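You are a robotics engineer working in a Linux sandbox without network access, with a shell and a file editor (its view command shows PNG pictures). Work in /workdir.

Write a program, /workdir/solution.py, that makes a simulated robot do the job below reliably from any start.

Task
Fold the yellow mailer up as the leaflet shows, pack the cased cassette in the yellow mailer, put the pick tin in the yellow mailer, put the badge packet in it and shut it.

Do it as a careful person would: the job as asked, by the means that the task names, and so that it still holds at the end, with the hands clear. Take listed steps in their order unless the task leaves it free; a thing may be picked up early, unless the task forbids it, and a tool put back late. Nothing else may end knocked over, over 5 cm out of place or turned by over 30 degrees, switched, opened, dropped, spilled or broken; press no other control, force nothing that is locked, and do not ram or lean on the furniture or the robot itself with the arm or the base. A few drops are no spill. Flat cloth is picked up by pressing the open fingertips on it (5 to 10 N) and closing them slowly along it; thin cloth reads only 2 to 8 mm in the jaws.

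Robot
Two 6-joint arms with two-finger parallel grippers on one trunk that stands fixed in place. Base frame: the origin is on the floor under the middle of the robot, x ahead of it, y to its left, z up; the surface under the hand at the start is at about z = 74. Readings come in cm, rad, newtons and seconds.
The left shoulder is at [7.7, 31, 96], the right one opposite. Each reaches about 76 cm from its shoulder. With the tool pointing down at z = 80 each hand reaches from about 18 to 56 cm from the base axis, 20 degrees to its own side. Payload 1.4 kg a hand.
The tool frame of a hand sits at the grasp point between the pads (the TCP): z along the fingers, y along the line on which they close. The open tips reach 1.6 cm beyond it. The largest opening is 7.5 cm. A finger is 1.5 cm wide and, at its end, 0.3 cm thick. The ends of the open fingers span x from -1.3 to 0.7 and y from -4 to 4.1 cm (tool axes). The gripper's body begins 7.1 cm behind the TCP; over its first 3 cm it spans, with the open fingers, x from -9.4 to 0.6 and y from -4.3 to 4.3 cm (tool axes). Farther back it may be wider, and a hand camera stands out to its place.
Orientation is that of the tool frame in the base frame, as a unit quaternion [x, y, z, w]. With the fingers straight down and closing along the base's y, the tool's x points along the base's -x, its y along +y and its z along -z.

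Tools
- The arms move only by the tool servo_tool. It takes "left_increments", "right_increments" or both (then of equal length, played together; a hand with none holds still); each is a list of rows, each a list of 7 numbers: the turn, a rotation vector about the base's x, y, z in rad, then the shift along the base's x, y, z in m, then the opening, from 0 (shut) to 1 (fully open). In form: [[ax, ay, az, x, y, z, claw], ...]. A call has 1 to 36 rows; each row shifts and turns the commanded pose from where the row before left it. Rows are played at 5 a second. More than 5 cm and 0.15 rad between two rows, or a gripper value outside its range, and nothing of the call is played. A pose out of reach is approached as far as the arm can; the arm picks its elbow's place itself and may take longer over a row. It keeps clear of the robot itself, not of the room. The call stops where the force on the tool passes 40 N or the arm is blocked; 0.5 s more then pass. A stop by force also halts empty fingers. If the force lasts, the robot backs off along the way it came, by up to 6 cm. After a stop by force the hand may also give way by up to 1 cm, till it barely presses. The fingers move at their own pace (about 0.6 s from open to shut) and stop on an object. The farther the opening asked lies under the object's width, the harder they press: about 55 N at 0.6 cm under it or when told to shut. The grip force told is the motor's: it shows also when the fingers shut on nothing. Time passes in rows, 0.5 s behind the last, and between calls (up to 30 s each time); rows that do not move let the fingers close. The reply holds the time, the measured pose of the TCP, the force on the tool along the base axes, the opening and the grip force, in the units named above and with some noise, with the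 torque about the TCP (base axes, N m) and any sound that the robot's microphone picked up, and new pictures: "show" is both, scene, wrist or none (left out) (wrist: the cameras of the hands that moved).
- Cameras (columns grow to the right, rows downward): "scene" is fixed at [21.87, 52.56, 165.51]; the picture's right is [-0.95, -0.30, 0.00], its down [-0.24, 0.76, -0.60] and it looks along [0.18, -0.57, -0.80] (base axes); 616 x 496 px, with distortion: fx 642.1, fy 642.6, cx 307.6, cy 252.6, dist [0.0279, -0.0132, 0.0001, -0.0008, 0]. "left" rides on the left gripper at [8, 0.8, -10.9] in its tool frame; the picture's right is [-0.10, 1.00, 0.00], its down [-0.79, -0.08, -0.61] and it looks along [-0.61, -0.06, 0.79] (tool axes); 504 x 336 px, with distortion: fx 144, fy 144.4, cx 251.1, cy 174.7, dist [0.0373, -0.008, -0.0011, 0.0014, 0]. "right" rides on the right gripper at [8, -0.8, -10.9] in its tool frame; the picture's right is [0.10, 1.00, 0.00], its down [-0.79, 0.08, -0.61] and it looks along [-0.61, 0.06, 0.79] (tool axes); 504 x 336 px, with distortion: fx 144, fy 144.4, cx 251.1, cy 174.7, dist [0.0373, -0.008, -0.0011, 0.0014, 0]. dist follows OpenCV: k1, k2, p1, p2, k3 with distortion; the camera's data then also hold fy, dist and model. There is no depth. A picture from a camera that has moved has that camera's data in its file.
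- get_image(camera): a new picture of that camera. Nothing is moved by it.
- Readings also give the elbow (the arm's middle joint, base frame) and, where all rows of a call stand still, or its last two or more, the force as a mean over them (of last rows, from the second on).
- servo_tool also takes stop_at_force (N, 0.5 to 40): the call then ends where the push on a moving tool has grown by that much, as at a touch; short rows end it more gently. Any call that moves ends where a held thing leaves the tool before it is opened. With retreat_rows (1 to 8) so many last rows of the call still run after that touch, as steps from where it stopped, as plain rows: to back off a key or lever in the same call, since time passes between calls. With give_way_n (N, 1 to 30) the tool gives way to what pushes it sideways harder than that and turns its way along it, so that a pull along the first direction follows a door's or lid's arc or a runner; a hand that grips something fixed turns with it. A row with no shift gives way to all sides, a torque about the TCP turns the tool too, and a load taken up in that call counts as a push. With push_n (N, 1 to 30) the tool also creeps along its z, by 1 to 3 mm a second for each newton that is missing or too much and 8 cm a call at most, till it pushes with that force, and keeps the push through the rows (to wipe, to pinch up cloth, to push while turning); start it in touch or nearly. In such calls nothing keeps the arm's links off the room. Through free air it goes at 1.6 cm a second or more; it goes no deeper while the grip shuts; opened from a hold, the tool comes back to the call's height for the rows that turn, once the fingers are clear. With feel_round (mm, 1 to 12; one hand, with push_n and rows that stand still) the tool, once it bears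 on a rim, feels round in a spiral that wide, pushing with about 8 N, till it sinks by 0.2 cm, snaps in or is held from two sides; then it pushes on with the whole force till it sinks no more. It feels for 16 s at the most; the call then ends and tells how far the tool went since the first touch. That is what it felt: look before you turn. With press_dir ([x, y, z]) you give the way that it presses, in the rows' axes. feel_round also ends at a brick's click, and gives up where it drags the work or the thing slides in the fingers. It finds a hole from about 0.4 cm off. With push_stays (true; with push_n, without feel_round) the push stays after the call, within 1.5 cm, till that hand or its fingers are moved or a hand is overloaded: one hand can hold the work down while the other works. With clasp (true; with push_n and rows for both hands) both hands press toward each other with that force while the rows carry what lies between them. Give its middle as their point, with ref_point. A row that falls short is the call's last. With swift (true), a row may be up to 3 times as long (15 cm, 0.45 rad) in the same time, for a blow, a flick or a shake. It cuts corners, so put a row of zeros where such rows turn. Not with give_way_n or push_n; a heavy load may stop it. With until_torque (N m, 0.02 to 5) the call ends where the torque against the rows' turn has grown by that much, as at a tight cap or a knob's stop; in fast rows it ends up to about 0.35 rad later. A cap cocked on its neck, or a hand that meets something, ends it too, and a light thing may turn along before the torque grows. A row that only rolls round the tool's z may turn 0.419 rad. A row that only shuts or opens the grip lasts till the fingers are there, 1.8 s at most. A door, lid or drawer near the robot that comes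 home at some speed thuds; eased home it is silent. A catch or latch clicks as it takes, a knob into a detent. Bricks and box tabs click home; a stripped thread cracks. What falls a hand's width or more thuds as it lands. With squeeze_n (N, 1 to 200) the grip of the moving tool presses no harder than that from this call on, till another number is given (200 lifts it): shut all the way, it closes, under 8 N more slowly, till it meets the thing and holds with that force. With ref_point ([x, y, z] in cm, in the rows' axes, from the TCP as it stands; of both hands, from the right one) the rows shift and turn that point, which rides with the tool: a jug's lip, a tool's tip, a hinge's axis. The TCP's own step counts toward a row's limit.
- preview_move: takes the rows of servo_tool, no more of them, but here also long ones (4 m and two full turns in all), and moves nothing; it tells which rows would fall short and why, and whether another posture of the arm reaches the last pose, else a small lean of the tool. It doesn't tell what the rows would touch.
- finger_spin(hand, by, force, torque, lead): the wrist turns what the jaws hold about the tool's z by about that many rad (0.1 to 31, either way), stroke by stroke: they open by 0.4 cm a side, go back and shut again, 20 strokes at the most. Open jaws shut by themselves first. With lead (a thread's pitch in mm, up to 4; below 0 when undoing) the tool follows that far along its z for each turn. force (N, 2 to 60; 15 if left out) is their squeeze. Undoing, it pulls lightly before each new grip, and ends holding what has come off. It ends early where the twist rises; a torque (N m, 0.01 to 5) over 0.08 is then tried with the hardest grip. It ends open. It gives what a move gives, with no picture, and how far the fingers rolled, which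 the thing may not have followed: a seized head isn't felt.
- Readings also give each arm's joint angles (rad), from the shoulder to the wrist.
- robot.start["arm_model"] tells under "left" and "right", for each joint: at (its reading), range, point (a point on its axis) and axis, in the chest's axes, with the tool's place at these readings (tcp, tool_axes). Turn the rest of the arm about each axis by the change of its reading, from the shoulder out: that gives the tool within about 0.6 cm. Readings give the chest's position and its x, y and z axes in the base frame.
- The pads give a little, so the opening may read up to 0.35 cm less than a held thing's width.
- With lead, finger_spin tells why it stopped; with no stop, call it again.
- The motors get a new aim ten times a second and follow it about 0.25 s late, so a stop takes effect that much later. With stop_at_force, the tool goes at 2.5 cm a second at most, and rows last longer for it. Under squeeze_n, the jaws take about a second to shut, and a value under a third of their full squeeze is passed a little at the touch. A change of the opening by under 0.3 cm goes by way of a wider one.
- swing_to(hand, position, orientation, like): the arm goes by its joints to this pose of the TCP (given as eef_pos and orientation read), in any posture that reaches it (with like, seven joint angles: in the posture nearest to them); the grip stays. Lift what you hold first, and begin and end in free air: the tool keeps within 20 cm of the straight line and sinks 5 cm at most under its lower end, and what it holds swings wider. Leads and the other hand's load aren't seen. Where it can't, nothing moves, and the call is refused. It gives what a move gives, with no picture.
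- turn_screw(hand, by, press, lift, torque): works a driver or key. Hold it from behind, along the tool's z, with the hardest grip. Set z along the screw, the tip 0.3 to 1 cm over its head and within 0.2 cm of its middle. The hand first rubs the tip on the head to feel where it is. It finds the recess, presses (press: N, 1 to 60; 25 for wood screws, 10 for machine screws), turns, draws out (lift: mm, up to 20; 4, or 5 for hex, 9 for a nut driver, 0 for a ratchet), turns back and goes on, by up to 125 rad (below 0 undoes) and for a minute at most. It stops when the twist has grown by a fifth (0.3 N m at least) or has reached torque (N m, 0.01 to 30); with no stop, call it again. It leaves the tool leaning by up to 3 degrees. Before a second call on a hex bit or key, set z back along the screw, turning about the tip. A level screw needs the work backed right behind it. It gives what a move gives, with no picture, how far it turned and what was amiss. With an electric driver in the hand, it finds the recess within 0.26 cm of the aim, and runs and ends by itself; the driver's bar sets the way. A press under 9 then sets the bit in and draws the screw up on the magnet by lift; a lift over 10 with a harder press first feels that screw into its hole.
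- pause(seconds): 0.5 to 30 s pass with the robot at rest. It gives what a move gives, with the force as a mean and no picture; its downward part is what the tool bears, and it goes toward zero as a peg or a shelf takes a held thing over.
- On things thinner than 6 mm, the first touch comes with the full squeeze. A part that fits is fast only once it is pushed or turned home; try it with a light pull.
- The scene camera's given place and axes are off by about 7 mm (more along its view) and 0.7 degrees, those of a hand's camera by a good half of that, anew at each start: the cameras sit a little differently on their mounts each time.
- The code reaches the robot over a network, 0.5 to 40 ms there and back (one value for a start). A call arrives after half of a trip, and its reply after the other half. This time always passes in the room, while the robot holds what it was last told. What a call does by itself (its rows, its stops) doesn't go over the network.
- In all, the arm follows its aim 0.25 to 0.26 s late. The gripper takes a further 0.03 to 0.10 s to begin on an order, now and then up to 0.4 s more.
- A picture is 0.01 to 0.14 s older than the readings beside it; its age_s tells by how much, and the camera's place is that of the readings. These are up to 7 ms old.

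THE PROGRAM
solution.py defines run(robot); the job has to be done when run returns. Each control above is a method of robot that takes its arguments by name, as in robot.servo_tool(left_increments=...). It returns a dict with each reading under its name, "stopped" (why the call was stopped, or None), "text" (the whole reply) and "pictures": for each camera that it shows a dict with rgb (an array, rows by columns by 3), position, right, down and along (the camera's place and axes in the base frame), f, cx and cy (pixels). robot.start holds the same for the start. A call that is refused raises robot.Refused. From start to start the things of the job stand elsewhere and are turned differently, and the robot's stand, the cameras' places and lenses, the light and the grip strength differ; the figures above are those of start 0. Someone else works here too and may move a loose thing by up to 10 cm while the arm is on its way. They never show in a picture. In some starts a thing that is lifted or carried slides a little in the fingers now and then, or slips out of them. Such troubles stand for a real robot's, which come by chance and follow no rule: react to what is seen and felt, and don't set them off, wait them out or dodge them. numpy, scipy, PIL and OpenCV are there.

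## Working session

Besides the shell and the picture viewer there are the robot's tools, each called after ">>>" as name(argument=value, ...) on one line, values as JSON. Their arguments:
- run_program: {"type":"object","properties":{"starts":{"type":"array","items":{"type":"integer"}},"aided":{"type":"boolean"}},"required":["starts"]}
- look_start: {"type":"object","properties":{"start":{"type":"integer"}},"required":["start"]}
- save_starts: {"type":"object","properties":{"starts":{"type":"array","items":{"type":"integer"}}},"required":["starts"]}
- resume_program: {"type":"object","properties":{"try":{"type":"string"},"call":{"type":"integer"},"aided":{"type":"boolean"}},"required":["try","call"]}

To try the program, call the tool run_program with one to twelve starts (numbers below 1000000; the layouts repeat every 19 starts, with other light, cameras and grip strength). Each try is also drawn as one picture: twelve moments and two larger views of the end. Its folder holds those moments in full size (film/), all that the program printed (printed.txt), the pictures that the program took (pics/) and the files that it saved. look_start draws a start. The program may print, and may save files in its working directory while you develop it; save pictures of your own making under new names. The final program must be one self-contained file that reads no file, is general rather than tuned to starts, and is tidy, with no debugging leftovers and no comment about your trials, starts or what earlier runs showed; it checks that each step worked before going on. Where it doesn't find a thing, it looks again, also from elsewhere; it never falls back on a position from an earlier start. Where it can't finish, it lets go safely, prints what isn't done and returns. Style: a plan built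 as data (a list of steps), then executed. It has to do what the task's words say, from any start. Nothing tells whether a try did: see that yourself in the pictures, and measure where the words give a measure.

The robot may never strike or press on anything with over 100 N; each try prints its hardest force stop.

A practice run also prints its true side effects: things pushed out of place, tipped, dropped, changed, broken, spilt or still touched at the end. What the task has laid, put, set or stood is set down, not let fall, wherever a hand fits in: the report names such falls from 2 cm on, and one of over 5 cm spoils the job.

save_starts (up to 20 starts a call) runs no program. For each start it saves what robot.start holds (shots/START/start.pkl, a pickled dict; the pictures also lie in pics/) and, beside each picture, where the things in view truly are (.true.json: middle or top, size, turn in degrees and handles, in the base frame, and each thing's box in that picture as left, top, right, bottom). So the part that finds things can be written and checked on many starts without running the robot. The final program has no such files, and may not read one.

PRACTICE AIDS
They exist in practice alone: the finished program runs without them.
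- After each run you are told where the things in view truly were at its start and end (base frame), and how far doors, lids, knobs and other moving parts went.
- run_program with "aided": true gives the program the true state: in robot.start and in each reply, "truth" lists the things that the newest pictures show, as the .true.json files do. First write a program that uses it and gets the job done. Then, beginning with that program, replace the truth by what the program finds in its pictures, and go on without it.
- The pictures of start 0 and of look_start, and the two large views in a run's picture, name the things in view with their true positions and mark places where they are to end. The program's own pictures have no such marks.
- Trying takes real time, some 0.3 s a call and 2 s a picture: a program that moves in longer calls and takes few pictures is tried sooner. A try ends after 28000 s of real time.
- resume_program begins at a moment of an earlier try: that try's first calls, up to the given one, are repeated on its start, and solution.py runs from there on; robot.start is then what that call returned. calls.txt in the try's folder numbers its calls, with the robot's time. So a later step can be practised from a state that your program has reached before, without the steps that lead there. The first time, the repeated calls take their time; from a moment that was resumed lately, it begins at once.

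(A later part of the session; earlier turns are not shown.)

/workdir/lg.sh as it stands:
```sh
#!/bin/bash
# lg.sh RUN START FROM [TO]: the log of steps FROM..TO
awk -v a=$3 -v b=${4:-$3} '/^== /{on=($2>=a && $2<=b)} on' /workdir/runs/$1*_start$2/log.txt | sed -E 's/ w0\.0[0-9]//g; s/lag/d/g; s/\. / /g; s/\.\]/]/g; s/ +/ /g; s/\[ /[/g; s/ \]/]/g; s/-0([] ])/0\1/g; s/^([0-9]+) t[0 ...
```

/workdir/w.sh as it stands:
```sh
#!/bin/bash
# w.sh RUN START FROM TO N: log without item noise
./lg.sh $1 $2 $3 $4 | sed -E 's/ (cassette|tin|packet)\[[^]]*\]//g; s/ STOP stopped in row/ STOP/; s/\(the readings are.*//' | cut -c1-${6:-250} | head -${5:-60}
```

```bash
cd /workdir; for d in runs/088_start* runs/085_start*; do s=${d##*start}; r=${d:5:3}; echo -n "$r $s: "; ./w.sh $r $s 12 12 40 300 | awk '/LOOK/{n++} n==2&&!/LOOK/{print} /LOOK/&&n==3{print; exit}' | grep -vE ">2[12][0-9][0-9] |^#" | sed -n '2,5p;$p' | sed -E 's/^[0-9]+ [0-9>]+ //; s/ w[0-9.]+//g; s/LOOK.*err/err/; s/: the force.*//; s/ L\[[^]]*\] d\[[^]]*\] F/ LF/' | tr '\n' ';' | cut -c1-330; echo; done; ./w.sh 088 159 16 16 70 230 | sed -n 22,30p
```

```text
088 154: R[4.4 3.3 -0.3] d[0.2 -0.3 -3.1] F[1 -2 17];L[-4.9 -0.1 3.3] d[0 2.1 -1.7] F[-5 -8 8] g2 | rfe=-5 lfe=-5 fw=138 bw=32;L[-4.8 0.1 2.9] d[-0.1 2.3 -2.8] F[-6 -5 13] g3 | rfe=-16 lfe=-16 fw=143;| rfe=-21 lfe=-21; err[0 0.1 0] fw=84(86) rfe=-7(-9) lfe=-9(-9);

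088 155: R[4.4 3.2 0.1] d[0.2 -0.1 -3.4] F[2 -4 18];L[-5.1 -1.7 4.1] d[0.2 3.6 -2.3] F[-2 -3 3] | bw=34 fw=102 M[38.9 -7.1 74.2 -94 0] STOP 9 (right hand);R[20.5 -2.8 16.2] d[0 -0.2 0.1] F[0 3 1] LF[0 0 0]; err[0.1 0 -0.3] fw=72(72); err[0.1 0 -0.3] fw=72(72);

088 156: R[4.2 3.4 0] d[0.4 -0.3 -3.4] F[4 -7 19];L[-5.2 -0.4 3.3] d[0.2 2.4 -1.6] F[-3 0 7] g2 | lfe=-6 rfe=-6 bw=32 fw=138;L[-5.1 -0.1 2.8] d[0.1 2.5 -2.6] F[-5 -5 13] g3 | lfe=-17 rfe=-17 fw=143;| lfe=-24 rfe=-24; err[-1.2 -0.1 0.5] fw=84(86) rfe=-11(-10) lfe=-9(-10);

088 157: R[4.4 3.2 0] d[0.1 -0.1 -3.3] F[4 -8 19];L[-5 -0.5 3] d[0 2.5 -1.3] F[-1 3 7] g3 | lfe=-6 rfe=-6 fw=138 bw=32;L[-4.9 -0.4 2.6] d[-0.1 2.8 -2.3] F[-6 -1 15] g4 | lfe=-16 rfe=-16 fw=143;| lfe=-8 rfe=-8 fw=130 STOP stopped (right hand); err[-0.5 -0.4 0.1] fw=82(86) rfe=-7(-9) lfe=-11(-9);

088 158: R[4.6 3 0.2] d[-0.1 0 -3.4] F[3 -5 21];L[-5.3 -0.4 3.3] d[0.3 2.4 -1.7] F[-1 3 7] g3 | rfe=-6 bw=32 fw=138 lfe=-6;L[-5 -0.4 2.8] d[0 2.8 -2.7] F[-4 -8 15] | rfe=-16 fw=142 lfe=-16;| rfe=-4 fw=123 lfe=-4 STOP stopped (right hand); err[0.2 0 -0.6] fw=74(77) rfe=-3(-4) lfe=-2(-4);

088 159: R[4.3 3.3 0] d[0.2 -0.3 -3.3] F[3 -6 19];L[-4.9 -1.3 4.1] d[0 3.2 -2.5] F[-1 0 2] | bw=32 STOP 8 (right hand);R[20.5 -1.8 16.2] d[0.1 -0.2 0.2] F[-1 2 0] LF[0 -1 -1] M[38.9 -7.4 74.1 -97 0]; err[1.2 0.2 -0.1] fw=72(74); err[1.2 0.2 -0.1] fw=72(74);

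088 160: R[4.4 3.3 0.4] d[0.2 -0.3 -3.7] F[4 -5 15];L[-4.9 -0.4 3] d[0 2.4 -1] F[-2 3 8] g3 | fw=138 rfe=-6 lfe=-6 bw=30;L[-4.8 -0.3 2.4] d[-0.1 2.8 -1.9] F[-4 -1 16] g4 | fw=143 rfe=-16 lfe=-16;| rfe=-22 lfe=-22; err[-0.9 -0.1 -0.2] fw=83(86) rfe=-8(-9) lfe=-11(-9);

088 161: R[4.2 3.3 0.1] d[0.4 -0.2 -3.4] F[4 -5 21];L[-4.7 -1.7 3.6] d[-0.2 3.6 -1.9] F[-1 1 1] | fw=109 bw=34 M[38.2 -6.7 74.1 -92 0] STOP 9 (right hand);R[20.7 -2.4 16.4] d[-0.1 -0.1 0] F[-2 6 2] LF[2 5 1]; err[-0.4 0.1 0.4] fw=72(74); err[-0.4 0.1 0.4] fw=72(74);

088 162: R[4.6 3.3 0.1] d[0 -0.3 -3.4] F[0 1 15];L[-5 -0.5 3.1] d[0.1 2.5 -1.4] F[-2 0 8] g3 | rfe=-6 bw=31 fw=138 lfe=-6;L[-4.9 -0.4 2.6] d[0 2.7 -2.4] F[-5 -1 14] g3 | rfe=-17 fw=143 lfe=-17;226 1686>286; err[-0.7 -0.3 -0.5] fw=83(86) rfe=-7(-8) lfe=-11(-8);

088 163: R[4.5 3.3 0.2] d[0 -0.3 -3.5] F[4 -5 19];L[-5 -1.7 4.1] d[0 3.6 -2.4] F[-2 -2 2] | fw=111 bw=33 M[36.9 -4.5 74.2 -91 0] STOP 8 (right hand);R[20.6 -2.5 16.3] d[0 -0.1 0] F[-1 0 0] LF[0 0 -1]; err[0.6 -0.4 -0.8] fw=71(72); err[0.6 -0.4 -0.8] fw=71(72);

088 169: R[4.4 3.3 0] d[0.2 -0.2 -3.3] F[6 -8 16];L[-5.1 -0.5 3] d[0.2 2.5 -1.2] F[-5 -7 11] g2 | lfe=-6 bw=32 rfe=-6 fw=138;L[-5 -0.2 2.6] d[0.1 2.6 -2.3] F[-6 -2 14] g3 | lfe=-18 rfe=-18 fw=144;| lfe=-26 rfe=-26; err[-0.5 0.3 0.6] fw=83(87) rfe=-9(-12) lfe=-7(-12);

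088 172: R[4.4 3.3 0] d[0.1 -0.3 -3.2] F[4 -6 13];L[-4.9 0 3.1] d[0.1 2 -1.3] F[-1 2 8] g3 | lfe=-6 rfe=-6 fw=138 bw=32;L[-4.9 0.2 2.6] d[0 2.2 -2.2] F[-2 -1 14] g3 | lfe=-18 rfe=-18 fw=144;| lfe=-23 rfe=-23; err[0 -0.1 0.5] fw=70(86) rfe=7(-10) lfe=-1(-10);

085 134: R[4.5 3 0.2] d[0 0.1 -3.5] F[3 -6 14];L[-5 -0.1 3] d[0.1 2.1 -1.1] F[-3 -1 8] g2 | lfe=-6 rfe=-6 fw=138 bw=32;L[-4.9 0.1 2.6] d[0 2.3 -2.1] F[-6 -1 16] g2 | lfe=-18 rfe=-18 fw=144;| lfe=-21 rfe=-21; err[-0.2 0.5 -0.1] fw=84(86) rfe=-7(-9) lfe=-5(-9);

085 135: R[4.4 3.3 0.2] d[0.2 -0.2 -3.5] F[4 -7 19];L[-4.5 -0.5 3.1] d[-0.4 2.5 -1.4] F[-3 -3 7] g2 | rfe=-6 fw=138 bw=32 lfe=-6;L[-4.5 -0.3 2.8] d[-0.4 2.7 -2.6] F[-4 -4 13] g3 | rfe=-14 fw=142 lfe=-14;| rfe=-18 lfe=-18; err[-0.1 -0.5 -0.1] fw=83(85) rfe=12(-6) lfe=-7(-6);

085 137: R[4.4 3.3 0] d[0.1 -0.3 -3.3] F[3 -5 19];L[-5.2 -0.3 3.2] d[0.3 2.3 -1.5] F[-2 -1 7] g2 | bw=32 lfe=-5 rfe=-5 fw=138;L[-5.1 -0.1 2.8] d[0.2 2.5 -2.5] F[-5 -3 13] g3 | lfe=-16 rfe=-16 fw=143;| lfe=-21 rfe=-21; err[-1.2 0.4 0.2] fw=83(86) rfe=-7(-8) lfe=-10(-8);

085 141: R[4.6 3.5 0.3] d[0 -0.5 -3.6] F[6 -8 15];L[-4.8 -0.4 3] d[-0.1 2.5 -1.2] F[-1 1 7] g2 | fw=139 rfe=-7 lfe=-7 bw=31;L[-4.7 -0.3 2.6] d[-0.1 2.8 -2.2] F[-5 -4 14] g3 | fw=143 rfe=-17 lfe=-17;| rfe=-23 lfe=-23; err[-0.9 0.2 0.2] fw=85(86) rfe=-9(-10) lfe=-13(-10);

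085 142: R[4.5 3.1 -0.1] d[0 -0.1 -3.2] F[5 -5 19];L[-5 -0.4 3.1] d[0.1 2.4 -1.4] F[-2 3 7] g3 | lfe=-6 rfe=-6 fw=138 bw=32;L[-5 -0.2 2.7] d[0.1 2.6 -2.4] F[-5 -4 13] g3 | lfe=-16 rfe=-16 fw=143;| lfe=-21 rfe=-21; err[-0.5 0 0.1] fw=82(86) rfe=-6(-9) lfe=-3(-9);

085 143: R[4.5 3.2 -0.1] d[0.1 -0.1 -3.2] F[3 -4 14];L[-5.1 -0.2 3.2] d[0.1 2.3 -1.5] F[-4 3 9] g3 | rfe=-6 fw=139 bw=32 lfe=-6;L[-5 -0.1 2.8] d[0.1 2.5 -2.5] F[-5 -4 15] g2 | rfe=-16 fw=143 lfe=-16;291 1682>283; err[-1.3 -0.2 -0.2] fw=82(86);

085 147: R[4.5 3.2 0.1] d[0.1 -0.1 -3.4] F[3 -5 15];L[-5.1 -0.2 3.3] d[0.2 2.2 -1.6] F[-1 0 7] g2 | lfe=-5 fw=138 rfe=-5 bw=31;L[-5.1 0.1 2.8] d[0.2 2.3 -2.7] F[-5 1 13] g3 | lfe=-18 fw=144 rfe=-18;| lfe=-10 fw=131 rfe=-10 STOP stopped (right hand); err[0.1 -0.1 -0.1] fw=84(87) rfe=-9(-11) lfe=-10(-11);

085 149: R[4.4 3.2 0] d[0.2 -0.1 -3.3] F[2 -5 17];L[-5.2 -0.1 3.3] d[0.3 2.1 -1.5] F[-4 -3 8] g4 | rfe=-6 fw=138 lfe=-6 bw=32;L[-5.1 0.1 2.9] d[0.3 2.3 -2.6] F[-4 -1 12] g3 | rfe=-17 fw=144 lfe=-17;| rfe=-23 lfe=-23; err[-0.5 0.4 0] fw=85(86) rfe=-10(-10) lfe=-12(-10);

085 150: 
085 151: R[4.2 3.3 0] d[0.3 -0.2 -3.2] F[2 -4 18];L[-5.1 -0.3 3.1] d[0.2 2.4 -1.3] F[-4 -2 7] g2 | bw=32 lfe=-9 rfe=-9 fw=139;L[-5 -0.1 2.8] d[0.1 2.6 -2.5] F[-6 -2 13] g3 | lfe=-17 rfe=-17 fw=143;| lfe=-24 rfe=-24; err[-0.2 0.3 0.7] fw=83(86) rfe=-9(-10) lfe=-5(-10);

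085 152: R[4.3 3.3 0.1] d[0.2 -0.3 -3.4] F[4 -4 20];L[-4.9 -0.5 3.2] d[0 2.5 -1.6] F[-1 1 8] g2 | lfe=-5 fw=138 rfe=-5 bw=33;L[-4.8 -0.4 2.8] d[-0.2 2.8 -2.7] F[-5 -4 14] g3 | lfe=-15 fw=142 rfe=-15;| lfe=-19 rfe=-19; err[0.2 0.3 -0.8] fw=85(85) rfe=-7(-7) lfe=-12(-7);

085 153: R[4.3 3.4 0.3] d[0.3 -0.3 -3.6] F[4 -4 15];L[-5.2 -0.4 3] d[0.4 2.5 -1.2] F[-4 3 8] g3 | rfe=-6 lfe=-6 fw=138 bw=31;L[-5.2 -0.2 2.6] d[0.4 2.7 -2.2] F[-6 -2 16] g2 | rfe=-17 lfe=-17 fw=143;225 1682>283; err[-0.2 0.4 0.7] fw=83(86) rfe=-7(-8) lfe=-8(-8);

400 1859>1751 L[-9 0.5 11.2] d[0.1 0.1 -0.1] F[-1 -1 0] w3.39
401 1859>1752 L[-6.4 -0.5 8.4] d[-2.1 2.8 -4.3] F[0 0 2] w3.39 STOP 5 (left hand): the force on the tool passed its lim
402 274>2230 R[19.9 -2.7 17.2] d[0 0 0] F[-1 -1 0] w4.03
403 274>2230 L[-6.3 -0.1 8.4] d[0 0.1 0] F[2 1 0] w3.39
# Trouble (roll the right wall in): the arms stopped in row 5 (left hand): the force on the tool passed its limit at 40 N 
404 2132>2120 R[19.9 -2.7 17.2] d[0 0 0] F[0 2 0] w5.02
405 2132>2120 L[-6.3 -0.1 8.4] d[0 0 0] F[0 0 0] w4.40
406 2124>1059 R[19.9 -2.7 17.2] d[0 0 0] F[-1 0 0] w3.95 L[-21.8 2.5 17.1] d[0 0.1 0.1] F[0 0 0] w3.96
407 274>2230 R[19.9 -2.7 17.2] d[0 0 0] F[0 0 -1] w3.95
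```

```bash
cd /workdir; for s in 154 155 156 157 158 162 163 169; do echo -n "$s: "; ./w.sh 088 $s 23 23 70 330 | grep -E " 20(56>2037|59|60|61|62) " | tail -6 | sed -E 's/^[0-9]+ //; s/ w[0-9.]+//g; s/ M\[[^]]*\]//; s/ d\[[^]]*\]//; s/!right.*/MEET/' | tr '\n' ';'; echo; done
```

```text
154: 2056>2037 R[-1.3 -3.1 7.8] F[4 -2 3] g1 | lid=90 tuck=87;2056>2037 R[-1.4 -3.3 7.6] F[-1 6 8];2059 R[-0.3 -6.5 14.6] F[0 -1 -1] | lid=94;2060 R[-0.1 -3.1 13] F[3 -4 -2];2061 R[-0.1 -3.1 7.1] F[1 -3 21] | lid=98 tuck=81;2062 R[0 -3.1 12.6] F[-1 0 -1];
155: 2056>2037 R[-1.6 -2.5 9.2] F[5 -4 4] | lid=78;2056>2037 R[-1.6 -3.5 8] F[4 -3 3] | lid=91 tuck=86;2056>2037 R[-1.7 -3.6 7.4] F[1 1 9] | lid=97 tuck=82;2059 R[-0.4 -6.5 14.6] F[2 -2 -2];2060 R[-0.3 -2.8 13.2] F[1 0 0];2061 R[-0.1 -3 11.5] F[-1 -1 1] MEET;
156: 2056>2037 R[-1.6 -3 8.2] F[1 3 6] | lid=90 tuck=88;2056>2037 R[-1.7 -3.1 8.1] F[1 5 14];2059 R[-0.5 -6.5 14.2] F[1 -1 -2];2060 R[-0.2 -2.8 13.1] F[-6 4 1];2061 R[-0.2 -2.9 7.4] F[0 -2 20] | lid=98 tuck=81;2062 R[0 -3 12.4] F[4 -5 -2];
157: 2056>2037 R[-1.5 -3.9 7.7] F[0 2 5] g1 | lid=93 tuck=86;2056>2037 R[-1.6 -3.9 7.5] F[-1 5 11] g1;2059 R[-0.4 -6.3 14.5] F[1 0 -2];2060 R[-0.3 -3.1 13.3] F[0 0 1];2061 R[-0.3 -3.1 7.1] F[-1 -2 19] | lid=98 tuck=82;2062 R[-0.2 -3.1 12.7] F[0 2 -2];
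158: 2056>2037 R[-1.8 -3.4 8.1] F[0 4 7] | lid=91 tuck=87;2056>2037 R[-1.8 -3.5 8] F[1 5 12];2059 R[-0.6 -6.7 14.4] F[1 0 -1];2060 R[-0.3 -3.1 13] F[6 -6 -2];2061 R[-0.4 -3.1 7.3] F[0 -1 21] | lid=97 tuck=82;2062 R[-0.1 -3.2 12.4] F[0 -1 -1];
162: 2056>2037 R[-1.4 -3.1 8.1] F[2 1 4] | lid=91 tuck=87;2056>2037 R[-1.5 -3.2 7.9] F[2 5 12];2059 R[-0.3 -6.5 14.4] F[0 0 -1];2060 R[-0.2 -3 13.2] F[6 -7 -2];2061 R[-0.1 -2.9 7.3] F[2 -1 21] | lid=98 tuck=81;2062 R[0 -3 12.7] F[0 0 -2];
163: 2056>2037 R[-1.4 -3.3 8] F[0 2 5] | rlw=89 lid=91 tuck=87;2056>2037 R[-1.4 -3.4 7.9] F[1 5 13];2059 R[-0.3 -6.8 14.4] F[1 0 -1];2060 R[-0.2 -3.2 13.3] F[-1 0 1];2061 R[-0.2 -3.1 7.4] F[1 -3 21] | lid=97 tuck=82;2062 R[0 -3.2 12.7] F[1 0 -2];
169: 2056>2037 R[-1.5 -2.8 9.6] F[2 0 4] | tuck=95;2056>2037 R[-1.8 -4.3 8.7] F[-2 5 3] | lid=83 tuck=92;2056>2037 R[-1.8 -4.4 7.5] F[1 1 4] | lid=95 tuck=83;2059 R[-0.6 -6.8 15.2] F[0 -1 -2];2060 R[-0.3 -4.3 14.2] F[0 0 2];2061 R[-0.2 -4.3 10.9] F[0 0 2] MEET;
```

```bash
cd /workdir && ls && wc -l dev/*.py && cat dev/h_fold.py
```

```text
__pycache__
cal.pkl
cal0.py
cal1.py
cal2.pkl
cal2.py
cal3.py
cal4.py
d1.txt
d2.txt
dev
dr.sh
dry.py
ds.py
e1.py
e2.py
ed.py
fit0.py
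kp.py
last.sh
lg.sh
mk.sh
mont.py
o1.txt
o2.txt
off.py
pics
reach.py
rl.py
runs
shots
solution.py
st.py
start0
t1.py
t10.py
t11.py
t12.py
t13.py
t14.py
t2.py
t20.py
t21.py
t22.py
t23.py
t24.py
t25.py
t26.py
t27.py
t3.py
t30.py
t31.py
t32.py
t33.py
t4.py
t40.py
t41.py
t42.py
t43.py
t5.py
t50.py
t51.py
t52.py
t6.py
t60.py
t61.py
t62.py
t63.py
t64.py
t7.py
t70.py
t71.py
t72.py
t8.py
t9.py
tmpl.py
util.py
v
v.png
vt.py
w.sh
   181 dev/a_kin.py
   141 dev/b_move.py
    52 dev/c_model.py
   331 dev/d_sight.py
   167 dev/e_items.py
   187 dev/f_job.py
   444 dev/g_items.py
   566 dev/h_fold.py
    96 dev/i_plan.py
    30 dev/x0.py
    21 dev/x1.py
    47 dev/x10.py
    74 dev/x11.py
    25 dev/x12.py
   109 dev/x13.py
   107 dev/x14.py
   112 dev/x15.py
   204 dev/x16.py
   210 dev/x17.py
   213 dev/x17_ok.py
    22 dev/x2.py
    21 dev/x3.py
    23 dev/x4.py
    47 dev/x5.py
    38 dev/x6.py
    26 dev/x7.py
    20 dev/x8.py
    40 dev/x9.py
     1 dev/x_cal.py
   111 dev/x_common.py
   138 dev/x_dev.py
    23 dev/x_prev.py
     1 dev/x_state.py
  3828 total


# ---------------------------------------------------------------- steps: folding up the tray

def springs_back_to(angle):
    """Where a fold comes to rest after it has been bent this far."""
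    return 0.55 * (angle - 11)


def near_place(job):
    return squared(max(35, job.room.near + 6), job.middle)


def fold_back_ear(job, side):
    """One hand holds the blank; a finger of the other works the ear's edge up, slips under it and lays it right over."""
    sign, helper, ear = SIDES[side], OTHER[side], f"{side} back ear"

    def finger(x, z, lean=62):
        return put((sign * x, 9.5, z), attitude(90, lean, 90 + sign * 90), -sign * 2.17), 3.75

    def arc(radius, angle):
        x, _, z = spot("right back ear", {"right back ear": angle}, 9 + radius, 0)
        return finger(x, z, max(52, 62 - angle / 10))

    job.move({side: [finger(17, 12, 40)], helper: [(leaning(-sign * 8, 2, 12, 25), 4)]})
    job.hold_down(helper, -sign * 3.5, 9.5, lean=10, opening=4, depth=3.8)
    job.go(side, finger(16.5, 4))
    for _ in range(4):
        job.expect(ear, job.folds[ear], 0, 60)
        job.look()
        job.go(side, finger(16, 2), finger(15.8, -0.6), step=1)
        job.go(side, finger(12.6, -0.5), step=0.5)
        if job.folds[ear] > 9:
            break
        job.go(side, *[arc(3.6 + angle / 80, angle) for angle in range(10, 61, 10)], step=0.8)
        job.go(side, finger(16.5, 4), step=1.5)
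    else:
        raise Trouble(f"the finger does not get under the {ear}")
    job.expect(ear, 90, 0, 120)
    job.go(side, *[arc(3.8, angle) for angle in (*range(10, 171, 16), 180, 190)], step=1.2)
    job.go(side, finger(6, 4, 52), finger(8, 8, 52), step=2)
    job.rise(helper, 6)
    job.move({side: [finger(16, 13, 35)], helper: [(frame((-sign * 10, -4, 7)) @ job.aim(helper), 4)]})
    job.look()


def back_ear_stands(job, side):
    return job.folds[f"{side} back ear"] > 72


def hold_flap(job):
    job.hold_down("left", -16.5, -2, lean=25, opening=JAWS, depth=1.4)


def take_back_ear(job, least_lean=0):
    """Pinches the right back ear, the handle for the back wall; returns the tool's pose and its lean."""
    def at(lean):
        return put(spot("right back ear", job.folds, 12.5, 10.9, CARD / 2), attitude(90, lean, 90), depth=0.9)

    job.rise("right")
    lean = job.easiest("right", np.arange(least_lean, 40, 5), lambda lean: [at(lean), raised(at(lean), 7)])
    job.go("right", (raised(at(lean), 7), 3), rest=1)
    job.look()
    job.go("right", (raised(at(lean), 4), 3), (at(lean), 3), step=1.5)
    job.pinch("right", 0.1, 0.6)
    if job.folds["base"] < 5:
        return at(lean), lean
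    wall = job.folds["back wall"]
    angles = np.linspace(wall - job.folds["base"], wall + 3, 5)
    job.go("right", *[(with_back_wall(job, at(lean), angle), 0) for angle in angles], step=1.5)
    job.folds["base"] = 0
    hold_flap(job)
    leave_back_ear(job)
    return take_back_ear(job, least_lean)


def leave_back_ear(job):
    job.grip("right", 3, rest=1)
    job.go("right", (raised(backed(job.aim("right"), 4), 3), 3), step=2)


def with_back_wall(job, tool, angle, opened=0):
    """Where a tool that holds the right back ear gets to as the wall is turned to an angle and the ear is opened."""
    ear = "right back ear"
    return placement(ear, {"back wall": angle, ear: job.folds[ear] - opened}) @ invert(placement(ear, job.folds)) @ tool


def forward_place(job, x, wall):
    """A place near this x from which the lid, raised with the back wall, stays short of what stands behind."""
    x = max(x + max(0, job.middle) / 2, job.room.near + 10.5)
    return squared(min(x, job.room.far(job.middle) - 32 + 0.27 * wall), job.middle)


def crease_back_wall(job, rest, forward):
    """Bends the back wall up so that it stays at an angle; takes the mailer forward unless that needs another go."""
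    tool, lean = take_back_ear(job)
    job.rise("left")
    start = job.folds["back wall"]
    top = min(11 + (rest + 6) / 0.55, start + 62 - lean)
    end = max(start, springs_back_to(top))
    place = forward_place(job, forward, end) if forward and (end > rest + 1 or start > rest - 4) else near_place(job)
    job.expect("back wall", start, 0, 70)
    # The table's friction helps the bend when the mailer is pulled, and twists the ear out of line when it is pushed.
    pulled = place[0, 3] < job.mailer.pose[0, 3]
    job.go("right", *[(job.towards(place, share * pulled) @ with_back_wall(job, tool, start + share * (top - start)), 0)
                      for share in np.linspace(0, 1, 9)[1:]], step=1.5, rest=15)
    job.go("right", *[(job.towards(place, pulled) @ with_back_wall(job, tool, angle), 0)
                      for angle in np.linspace(top, end + 5, 5)[1:]], step=1.5)
    job.go("right", (job.towards(place) @ with_back_wall(job, tool, end + 2), 0), step=1.5)
    job.mailer.pose, job.folds["back wall"] = place, end
    if end < 40:
        hold_flap(job)
    leave_back_ear(job)
    job.look(1.5)


def back_wall_stays(job, rest, forward):
    behind = forward and forward_place(job, forward, rest)[0, 3] - job.mailer.pose[0, 3] > 2.5
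    return job.folds["back wall"] > rest - 4 and not behind


def crease_front_wall(job):
    """The left hand holds the front wall down while the right tips the rest of the blank up."""
    def thumb(z, x=-7):
        return put((x, -7.6, z), turn(X, 15) @ attitude(0, 20, 0)), 0

    def tipped(angle):
        return about(np.array([0, -5.9, CARD / 2]), X, angle) @ tool, 0

    tool, _ = take_back_ear(job)
    job.rise("left")
    job.go("left", thumb(12, -10), thumb(8), thumb(1.5))
    job.go("left", thumb(-1.8), step=0.7)
    top = job.easiest("right", range(60, 40, -4), lambda angle: [tipped(angle)[0]])
    job.expect("front wall", 22, 0, 50)
    job.go("right", *[tipped(angle) for angle in np.linspace(0, top, 9)[1:]], step=1.5, rest=10)
    job.go("right", *[tipped(angle) for angle in np.linspace(top, 24, 6)[1:]], step=2)
    job.go("left", thumb(3), thumb(12, -12))
    job.go("right", *[tipped(angle) for angle in (16, 8, 0)], step=2, rest=2)
    job.look(1.5)
    hold_flap(job)
    leave_back_ear(job)


def front_wall_is_creased(job):
    return job.folds["front wall"] > 15


def stand_front_wall(job):
    """The left hand pinches the front wall's edge and bends it far over, so that it springs back to upright."""
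    def hand(angle, tilt, opening, along=5.5, inward=CARD / 2, slant=45, outer=False, sink=0.0):
        axes = np.c_[np.cross(Z, heading(90 - slant)), Z, heading(90 - slant)]
        rotation = placement("front wall", {"front wall": tilt})[:3, :3] @ axes
        point = spot("front wall", {"front wall": angle}, -5, -5.9 - along, inward) - sink * Z
        return put(point, rotation, -opening / 2 * outer), opening

    def under():
        start = job.folds["front wall"]
        return hand(start, max(55, start), 4, 5.8, -0.9, outer=True)[0]

    job.move({"right": [(leaning(14, 0, 14, 20), 3)], "left": [(put((-12, -10, 13), attitude(45, 20, 45)), 4)]})
    job.go("left", (backed(under(), 5), 4), step=3, rest=1)
    job.expect("front wall", job.folds["front wall"], 0, 100)
    job.look()
    start = job.folds["front wall"]
    job.expect("front wall", start, 0, 120)
    job.go("left", (backed(under(), 4), 4), (under(), 4), step=1)
    first = max(60, start)
    job.go("left", hand(max(40, start), max(58, start), 2.5, inward=0, outer=True), hand(first, first, 0, sink=0.8),
           step=0.7, rest=2)
    job.check_hold("left", 0.1, 0.6)
    place = near_place(job)
    job.go("left", *[(job.towards(place, min(1, (angle - first) / (115 - first))) @ hand(angle, angle, 0, sink=0.2 + angle / 150)[0], 0)
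                     for angle in np.linspace(first, 126, 8)[1:]], step=1.5)
    job.mailer.pose, job.folds["front wall"] = place, 122
    job.expect("front wall", 122, 90, 140)
    job.look(1.5)
    job.hold_down("right", 4.6, 3, lean=10, opening=1.5, depth=3.6)
    job.expect("front wall", 86, 30, 120)
    job.go("left", hand(140, 120, 2.4, 6.2, 0, outer=True), hand(152, 108, 3.3, 6.4, 0, 40, True),
           hand(166, 96, 3.8, 6.4, 0, 38, True), step=1)
    job.go("left", hand(180, 94, 3.8, 6.6, 0, 38, True), step=0.7)
    job.hands.wait(12)
    off = hand(80, 90, 3.8, 6.2, -0.7, 38, True)[0]
    job.go("left", *[hand(angle, 90, 3.8, 6.2, 0, 38, True) for angle in range(165, 89, -15)], (off, 3.8),
           (backed(off, 5), 3.8), step=1.5)
    for side in SIDES:
        job.expect(f"{side} front ear", -10, -30, 20)
    job.stand_by("left")
    job.look()


def front_wall_stands(job):
    return job.folds["front wall"] > 74


def fold_front_ear(job, side):
    """One hand holds the blank; the other pinches the ear from above and turns it right round."""
    sign, ear = SIDES[side], f"{side} front ear"

    def hand(angle, turned=None, wall=None):
        folds = {**job.folds, "front wall": wall or job.folds["front wall"]}
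        rotation = placement(ear, {**folds, ear: turned or angle})[:3, :3] @ np.c_[-sign * X, sign * Z, Y]
        return put(spot(ear, {**folds, ear: angle}, sign * 12.9, -10.7, CARD / 2), rotation)

    job.hold_down(OTHER[side], -sign * 16.5, 0, lean=0, opening=JAWS, depth=2.0)
    job.rise(side)
    first = max(28, job.folds[ear])
    job.go(side, (backed(hand(job.folds[ear], first), 7), 4), rest=1)
    job.look()
    start = job.folds[ear]
    job.expect(ear, 90, -20, 130)
    job.go(side, (backed(hand(start, first), 5), 4), (hand(start, first), 4), step=1.5)
    job.go(side, (hand(first), 0), step=0.7, rest=2)
    job.check_hold(side, 0.1, 0.6)
    job.go(side, *[(hand(angle), 0) for angle in np.linspace(first, 168, 13)[1:]], step=1, rest=15)
    # An ear on a wall that leans outward would prop the side wall's top up, so the wall is left leaning inward.
    job.go(side, *[(hand(angle), 0) for angle in range(150, 89, -12)], (hand(90, wall=97), 0), step=1, rest=2)
    job.grip(side, 3, rest=1)
    job.go(side, (raised(job.aim(side), 8), 3), step=2)
    job.folds["front wall"] = 86
    job.look()


def front_ear_stands(job, side):
    return 75 < job.folds[f"{side} front ear"] < 110


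def hold_back_wall_up(job):
    """The right hand holds the wall upright by its ear, leant and turned out to leave room for the left one."""
    if job.folds["base"] < 5 and job.folds["left outer wall"] < 15:
        hold_flap(job)
    tool, _ = take_back_ear(job, np.clip(job.folds["back wall"] - 36, 0, 30))
    job.rise("left", 9)
    start, place = job.folds["back wall"], near_place(job)
    job.go("right", *[(job.towards(place, share) @ with_back_wall(job, tool, start + share * (95 - start), 9 * share), 0)
                      for share in np.linspace(0, 1, 7)[1:]], step=1.5, rest=5)
    job.mailer.pose = place
    job.expect("back wall", 92, 32, 104)
    job.look(2)
    if job.folds["back wall"] < 84:
        raise Trouble("the back wall did not come up")


def take_side_wall(job, side, y=2.5, z=4.0, lean=45):
    """Pinches a finished side wall; returns the tool's pose."""
    x = SIDES[side] * 8.95
    job.go(side, (leaning(x, y - 2, 11, lean), 3.4), step=3)
    job.go(side, (leaning(x, y, z, lean), 3.4), step=1.5)
    job.pinch(side, 0.6, 1.4)
    return leaning(x, y, z, lean)


def wall_hand(side, x, z, lean, opening):
    """A hand at a side wall with the inner face of its outer finger at a point, leant toward the box."""
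    sign = SIDES[side]
    return put((sign * x, 0.5, z), turn(Y, sign * lean) @ attitude(90, 30, 90), sign * opening / 2), opening


def lift_side_wall(job, side, held):
    """The other hand rolls the box, so that a finger gets under the long flap and stands it up."""
    sign, helper = SIDES[side], OTHER[side]

    def under(outer, bend, along):
        folds = {"right outer wall": outer, "right wall top": bend, "right inner wall": bend}
        return wall_hand(side, *spot("right inner wall", folds, 17.32 + along, 0)[::2], min(55, 38 + outer / 2.5), 0)

    rolled = about(np.array([-sign * 9.32, 0, 0]), Y, -sign * 9) @ held
    job.move({helper: [(rolled, 0)], side: [wall_hand(side, 26.5, 9, 25, 0)]}, step=2)
    job.go(side, wall_hand(side, 26, 1.3, 32, 0), wall_hand(side, 24, 1.2, 40, 0), wall_hand(side, 21.8, 1.4, 46, 0), step=1.5)
    job.move({helper: [(held, 0)], side: [under(25, 4, 3.2)]}, step=1)
    job.go(side, *[under(angle, angle / 8, 2.8) for angle in (40, 55, 70, 85)], step=1.5)
    job.folds.update({f"{side} wall top": 6, f"{side} inner wall": 5})
    job.expect(f"{side} outer wall", 84, 0, 100)
    job.look()
    if job.folds[f"{side} outer wall"] < 65:
        raise Trouble(f"the {side} wall did not come up")


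def over_wall(side, angle, radius, lean, opening, ahead=0.0):
    """A hand with a finger on the long flap as that is folded over the top of a side wall by an angle."""
    x, _, z = np.array([9.32, 0, 7.46]) + turn(Y, -angle) @ [-ahead, 0, radius]
    return wall_hand(side, x, z, lean, opening)


def catching_path(side):
    """The way of a hand onto a side wall that has been rolled before and has sprung half open."""
    return [wall_hand(side, *place, 6.4) for place in ((19, 15, 40), (14, 12, 52), (12, 9.5, 55), (7, 10, 45))]


def curling_path(side):
    return [over_wall(side, *values) for values in
            ((70, 4.1, 28, 6.4, 0.5), (95, 4.5, 14, 6.4, 0.5), (120, 5.0, 0, 5.8, 0.4), (138, 5.8, -10, 5.6, 0.3))]


def curl_side_wall(job, side, held):
    """One finger rolls the long flap inward and down while the other stays outside the wall."""
    if job.folds[f"{side} wall top"] + job.folds[f"{side} inner wall"] < 45:
        lift_side_wall(job, side, held)
        path = [over_wall(side, *values) for values in ((10, 3.4, 55, 3), (20, 3.5, 52, 5.5), (45, 3.8, 42, 6.2, 0.4))]
    else:
        first, *path = catching_path(side)
        job.go(side, first)
    job.go(side, *path, step=1.2)
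    job.go(side, *curling_path(side), step=1)
    job.folds.update({f"{side} outer wall": 90, f"{side} wall top": 95, f"{side} inner wall": 42})


def seat_side_wall(job, side):
    """Squeezes the inner wall against the outer, then presses the wall down with the palm till its tabs click home."""
    def squeezing(opening):
        x, _, z = np.array([9.5, 0, 7.6]) + turn(Y, -15) @ [-opening, 0, -4.9]
        return wall_hand(side, x, z, -15, opening)

    def astride(z, opening, back=0.0):
        return leaning(SIDES[side] * 8.9, 0.5 - back, z, 33), opening

    clicks = job.hands.clicks
    job.go(side, squeezing(4.6), squeezing(1.6), step=0.5)
    for slack in (1.0, 0.85, 1.15):
        job.grip(side, 0, rest=3)
        job.go(side, astride(3, 0), step=0.5)
        job.check_hold(side, 0.6, 1.4)
        job.grip(side, slack, rest=3)
        for depth in np.arange(1, 6.1, 0.7):
            job.go(side, astride(-depth, slack, depth / 4), step=0.5)
            if job.hands.force(side)[2] > 25:
                break
        job.go(side, astride(2.5, slack), step=1)
        if job.hands.clicks > clicks:
            break
    else:
        job.go(side, *[*catching_path(side), *curling_path(side)][::-1], step=1.2)
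        raise Trouble(f"the tabs of the {side} wall do not click home")
    job.go(side, astride(3, 2.5), step=1)
    for part in ("outer wall", "wall top", "inner wall", "front ear", "back ear"):
        job.folds[f"{side} {part}"] = 90
        job.mailer.locked.add(f"{side} {part}")


def leave_side_wall(job, side):
    """Opens the fingers and draws them out, tipped away from the other hand."""
    sign = SIDES[side]
    tipped = about(np.array([sign * 8.95, 0, 6.5]), Y, sign * 14) @ job.aim(side)
    job.grip(side, 3.2, rest=1)
    job.go(side, (tipped, 3.2), (frame((sign * 1.5, -2, 7)) @ tipped, 3.2), step=2)
    job.stand_by(side)


def roll_wall(job, side):
    """Rolls a side wall in over the ears. The first needs the back wall held up, the second is held by the first."""
    if side == "left":
        hold_back_wall_up(job)
        curl_side_wall(job, side, about(np.array([0, 5.9, CARD / 2]), X, -4) @ job.aim("right"))
    else:
        curl_side_wall(job, side, take_side_wall(job, "left", z=4.2, lean=52))
        leave_side_wall(job, "left")
        job.look()
    seat_side_wall(job, side)
    leave_side_wall(job, side)
    if side == "left":
        leave_back_ear(job)
        job.stand_by("right")
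    job.expect("back wall", 85, 30, 95)
    job.look(2)


def wall_is_rolled(job, side):
    return f"{side} inner wall" in job.mailer.locked and job.folds["back wall"] > 76


def box_is_at(job, place):
    offset = gap(job.mailer.pose, place)
    return np.hypot(*offset[:2]) < 2.5 and abs(np.degrees(offset[5])) < 6


def take_box(job):
    """Pinches the box's left wall, clear of the lid's wing."""
    job.look(1.5)
    take_side_wall(job, "left", *((2.5, 3.5) if job.folds["lid"] < 8 else (-2.2, 5)))


def slide_box(job, place):
    job.go("left", (job.towards(place) @ job.aim("left"), 0), step=1.5, rest=2)
    job.mailer.pose = place


def move_box(job, place):
    take_box(job)
    slide_box(job, place)
    leave_side_wall(job, "left")
    job.look(1.5)


def place_box(job):
    job.middle = PACKING_PLACE[1, 3]
    move_box(job, PACKING_PLACE)
    job.packing = True


def box_is_placed(job):
    return box_is_at(job, PACKING_PLACE)


# ---------------------------------------------------------------- steps: shutting the lid

SHUTTING_PLACE = squared(41.5, -1)


def crease_tuck(job):
    """The left hand holds the box while the right pinches the tuck flap and bends it forward."""
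    def hand(lid, tuck, opening, tilt=None):
        folds = {**job.folds, "lid": lid, "tuck": tuck}
        axes = np.c_[np.cross(Z, -heading(55)), Z, -heading(55)]
        rotation = placement("tuck", {**folds, "tuck": tilt or tuck})[:3, :3] @ axes
        return put(spot("tuck", folds, 4, 28.95, CARD / 2), rotation), opening

    job.packing = False
    take_box(job)
    slide_box(job, squared(39, -3))
    job.look()
    lid, tuck = job.folds["lid"], job.folds["tuck"]
    job.expect("tuck", 46, 0, 70)
    job.go("right", (backed(hand(lid, tuck, 5, tuck + 15)[0], 5.5), 5))
    job.go("right", hand(lid, tuck, 5, tuck + 12), step=1.5)
    job.go("right", hand(3, tuck + 6, 0), rest=2)
    job.check_hold("right", 0.1, 0.6)
    job.go("right", *[hand(3 - angle / 8.4, angle, 0) for angle in np.linspace(tuck + 6, 92, 7)[1:]], step=1.5)
    job.go("right", *[hand((48 - angle) / 6, angle, 0) for angle in (80, 65, 48)], step=1.5)
    job.go("right", hand(0, 48, 4), (backed(hand(0, 48, 4)[0], 5), 4), step=2)
    job.go("right", (leaning(20, -3, 22, 30), 4))
    slide_box(job, SHUTTING_PLACE)
    leave_side_wall(job, "left")
    job.look(1.5)


def tuck_is_creased(job):
    return job.folds["tuck"] > 35


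def enter_wings(job):
    """Both hands pinch the lid's wings, fold them in and start them between the walls. One then presses the lid on."""
    def hand(side, wing, lid, tilt=0):
        sign, name = SIDES[side], f"{side} lid wing"
        wing = max(wing, start[name])
        fingers = -heading(90 - sign * 48)
        axes = np.c_[np.cross(sign * Z, fingers), sign * Z, fingers]
        rotation = placement(name, {**start, "lid": lid, name: max(wing, tilt)})[:3, :3] @ axes
        return put(spot(name, {**start, "lid": lid, name: wing}, sign * 13.3, 20.7, CARD / 2), rotation)

    def both(opening, *states, back=0, **options):
        job.move({side: [(backed(hand(side, *state), back), opening) for state in states] for side in SIDES}, **options)

    def way_off(side, lid):
        clear = backed(hand(side, 90, lid), 3.5)
        return [hand(side, 90, lid), clear, frame((SIDES[side] * 7, 0, 2)) @ clear @ frame(rotation=turn(Y, 15))]

    def leave_wing(side):
        job.go(side, *[(pose, 2.5) for pose in way_off(side, low)], step=2)
        job.stand_by(side)

    def on_tuck(lid, tuck, off=0.2):
        return put(spot("tuck", {**start, "lid": lid, "tuck": tuck}, 2.5, 27.75, -off), attitude(90, 15, 90)), 0

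    def folding(wing):
        states = [*[(angle, lid) for angle in (15, 30, 45, 60, 72, 84)], (wing - 4, (lid + half) / 2),
                  *[(wing, angle) for angle in np.linspace(half, low, 5)]]
        return {side: [(job.mailer.pose @ hand(side, *state), 0) for state in states] for side in SIDES}

    job.look(1.5)
    if not box_is_at(job, SHUTTING_PLACE):
        move_box(job, SHUTTING_PLACE)
    start = dict(job.folds)
    lid, half = start["lid"], max(start["lid"], 102 - start["back wall"])
    both(5, (0, lid, 18), back=5, rest=1)
    job.look()
    both(5, (0, lid, 14), step=1.5)
    both(0, (8, lid), rest=2)
    for side in SIDES:
        job.check_hold(side, 0.1, 0.6)
    low = min(job.easiest(side, np.arange(120, 109, -2) - start["back wall"], lambda angle: way_off(side, angle))
              for side in SIDES)
    # The wrists all but meet over the box, so the wings go only as far past square as there is room for.
    wing = next((wing for wing in range(95, 89, -1) if job.hands.gets_along(folding(wing))), 89)
    job.move(folding(wing), WORLD, step=1, rest=2)
    job.folds["lid"] = low
    leave_wing("right")
    job.go("right", (leaning(18, -4, 24, 20), 0), on_tuck(low, start["tuck"], 4))
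    job.go("right", on_tuck(low, start["tuck"] + 6), step=1)
    leave_wing("left")
    job.go("right", *[on_tuck(angle, 44 + angle / 4) for angle in np.linspace(low, 72, 9)[1:]], step=0.8, rest=5)
    job.go("right", (raised(job.aim("right"), 9), 0), step=1.5)
    job.stand_by()
    job.expect("lid", 42, 0, 70)
    job.expect("tuck", 45, 20, 80)
    for side in SIDES:
        job.expect(f"{side} lid wing", 86, 35, 95)
    job.look(1.5)


def wings_are_in(job):
    return job.folds["lid"] > 30 and all(job.folds[f"{side} lid wing"] > 72 for side in SIDES)


def fork_pose(y, z, lean, opening=JAWS, finger=1):
    """The right hand, opening toward the lid, with the tip of its front (1) or rear (-1) finger at a place."""
    rotation = turn(X, lean) @ turn(Y, 20) @ attitude(180)
    return frame((0, y, z) - rotation @ [0.7, finger * opening / 2, 1.6], rotation)


def lift_lid(job):
    """Raises the lid by the edge of the tuck flap, till that flap can swing in over the front wall."""
    def under(lid, ahead=1.3):
        _, y, z = spot("tuck", {**job.folds, "lid": lid}, 0, 31.55)
        return fork_pose(y + ahead, z - 1.9, 42), JAWS

    lid = job.folds["lid"]
    job.go("right", (raised(under(lid, -2)[0], 10), JAWS), under(lid, -2), step=3)
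    job.go("right", *[under(angle) for angle in np.linspace(lid, 36, 6)], under(36, -3), step=1)
    job.go("right", (raised(job.aim("right"), 7), JAWS))
    job.stand_by("right")
    job.expect("lid", 45, 10, 90)
    job.expect("tuck", 45, 20, 80)
    job.look(1.5)


def shut_lid(job):
    """The left hand backs the box. The right one forks the tuck flap, steers it behind the front wall and presses."""
    def prop(x, y, z):
        return put((x, y, z), attitude(0, 54, 0)), 5.5

    def fork(y, z, lean, opening=JAWS, finger=1, step=0.6):
        pose = fork_pose(y, z, lean, opening, finger)
        job.go("right", (frame(bias) @ pose, opening), step=step)
        reached = carry(invert(job.mailer.pose) @ job.hands.pose("right") @ invert(pose), (0, y, z))
        bias[1:] = np.clip(bias + 0.7 * ((0, y, z) - reached), -2.5, 2.5)[1:]

    bias = np.zeros(3)
    job.look(1.5)
    if job.folds["lid"] + job.folds["back wall"] > 141:
        lift_lid(job)
    job.go("left", prop(-15, 9, 11), prop(-13, 11.2, 6), prop(3, 11.2, 5))
    job.go("left", prop(3, 9.2, 5), step=0.7)
    fork(-6, 21, 15, step=4)
    job.look(1.5)
    fork(-6, 15.8, 15, step=1)
    for y, z in ((-6.1, 14), (-5.5, 12.3), (-4.3, 11.2), (-4.1, 10.8)):
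        fork(y, z, 18)
    for values in ((-4.1, 10.4, 22, 5.6), (-4.2, 9.4, 27, 5.3), (-4.4, 8.4, 32, 5.2), (-4.7, 8.3, 22, 5.3), (-5, 8.3, 12, 5.5)):
        fork(*values)
    bias[1] = 0
    for values in ((0.2, 9.3, 7, 6.3), (-0.2, 8.8, 2), (-0.6, 8, 0), (-0.6, 6.8, 0)):
        fork(*values, finger=-1)
    job.expect("lid", 95, 10, 100)
    job.expect("tuck", 84, 30, 100)
    job.go("right", (raised(job.aim("right"), 10), JAWS), step=1)
    job.go("right", (leaning(0, -3, 13, 15), 0))
    job.go("right", (leaning(0, -3, 3, 15), 0), step=1, rest=3)
    job.go("right", (leaning(0, -3, 13, 15), 0), step=1.5)
    job.go("left", prop(3, 11.2, 5), prop(-14, 11.2, 7))
    job.stand_by()
    job.look(1.5)


def lid_is_shut(job):
    return job.folds["lid"] + job.folds["back wall"] > 172
```

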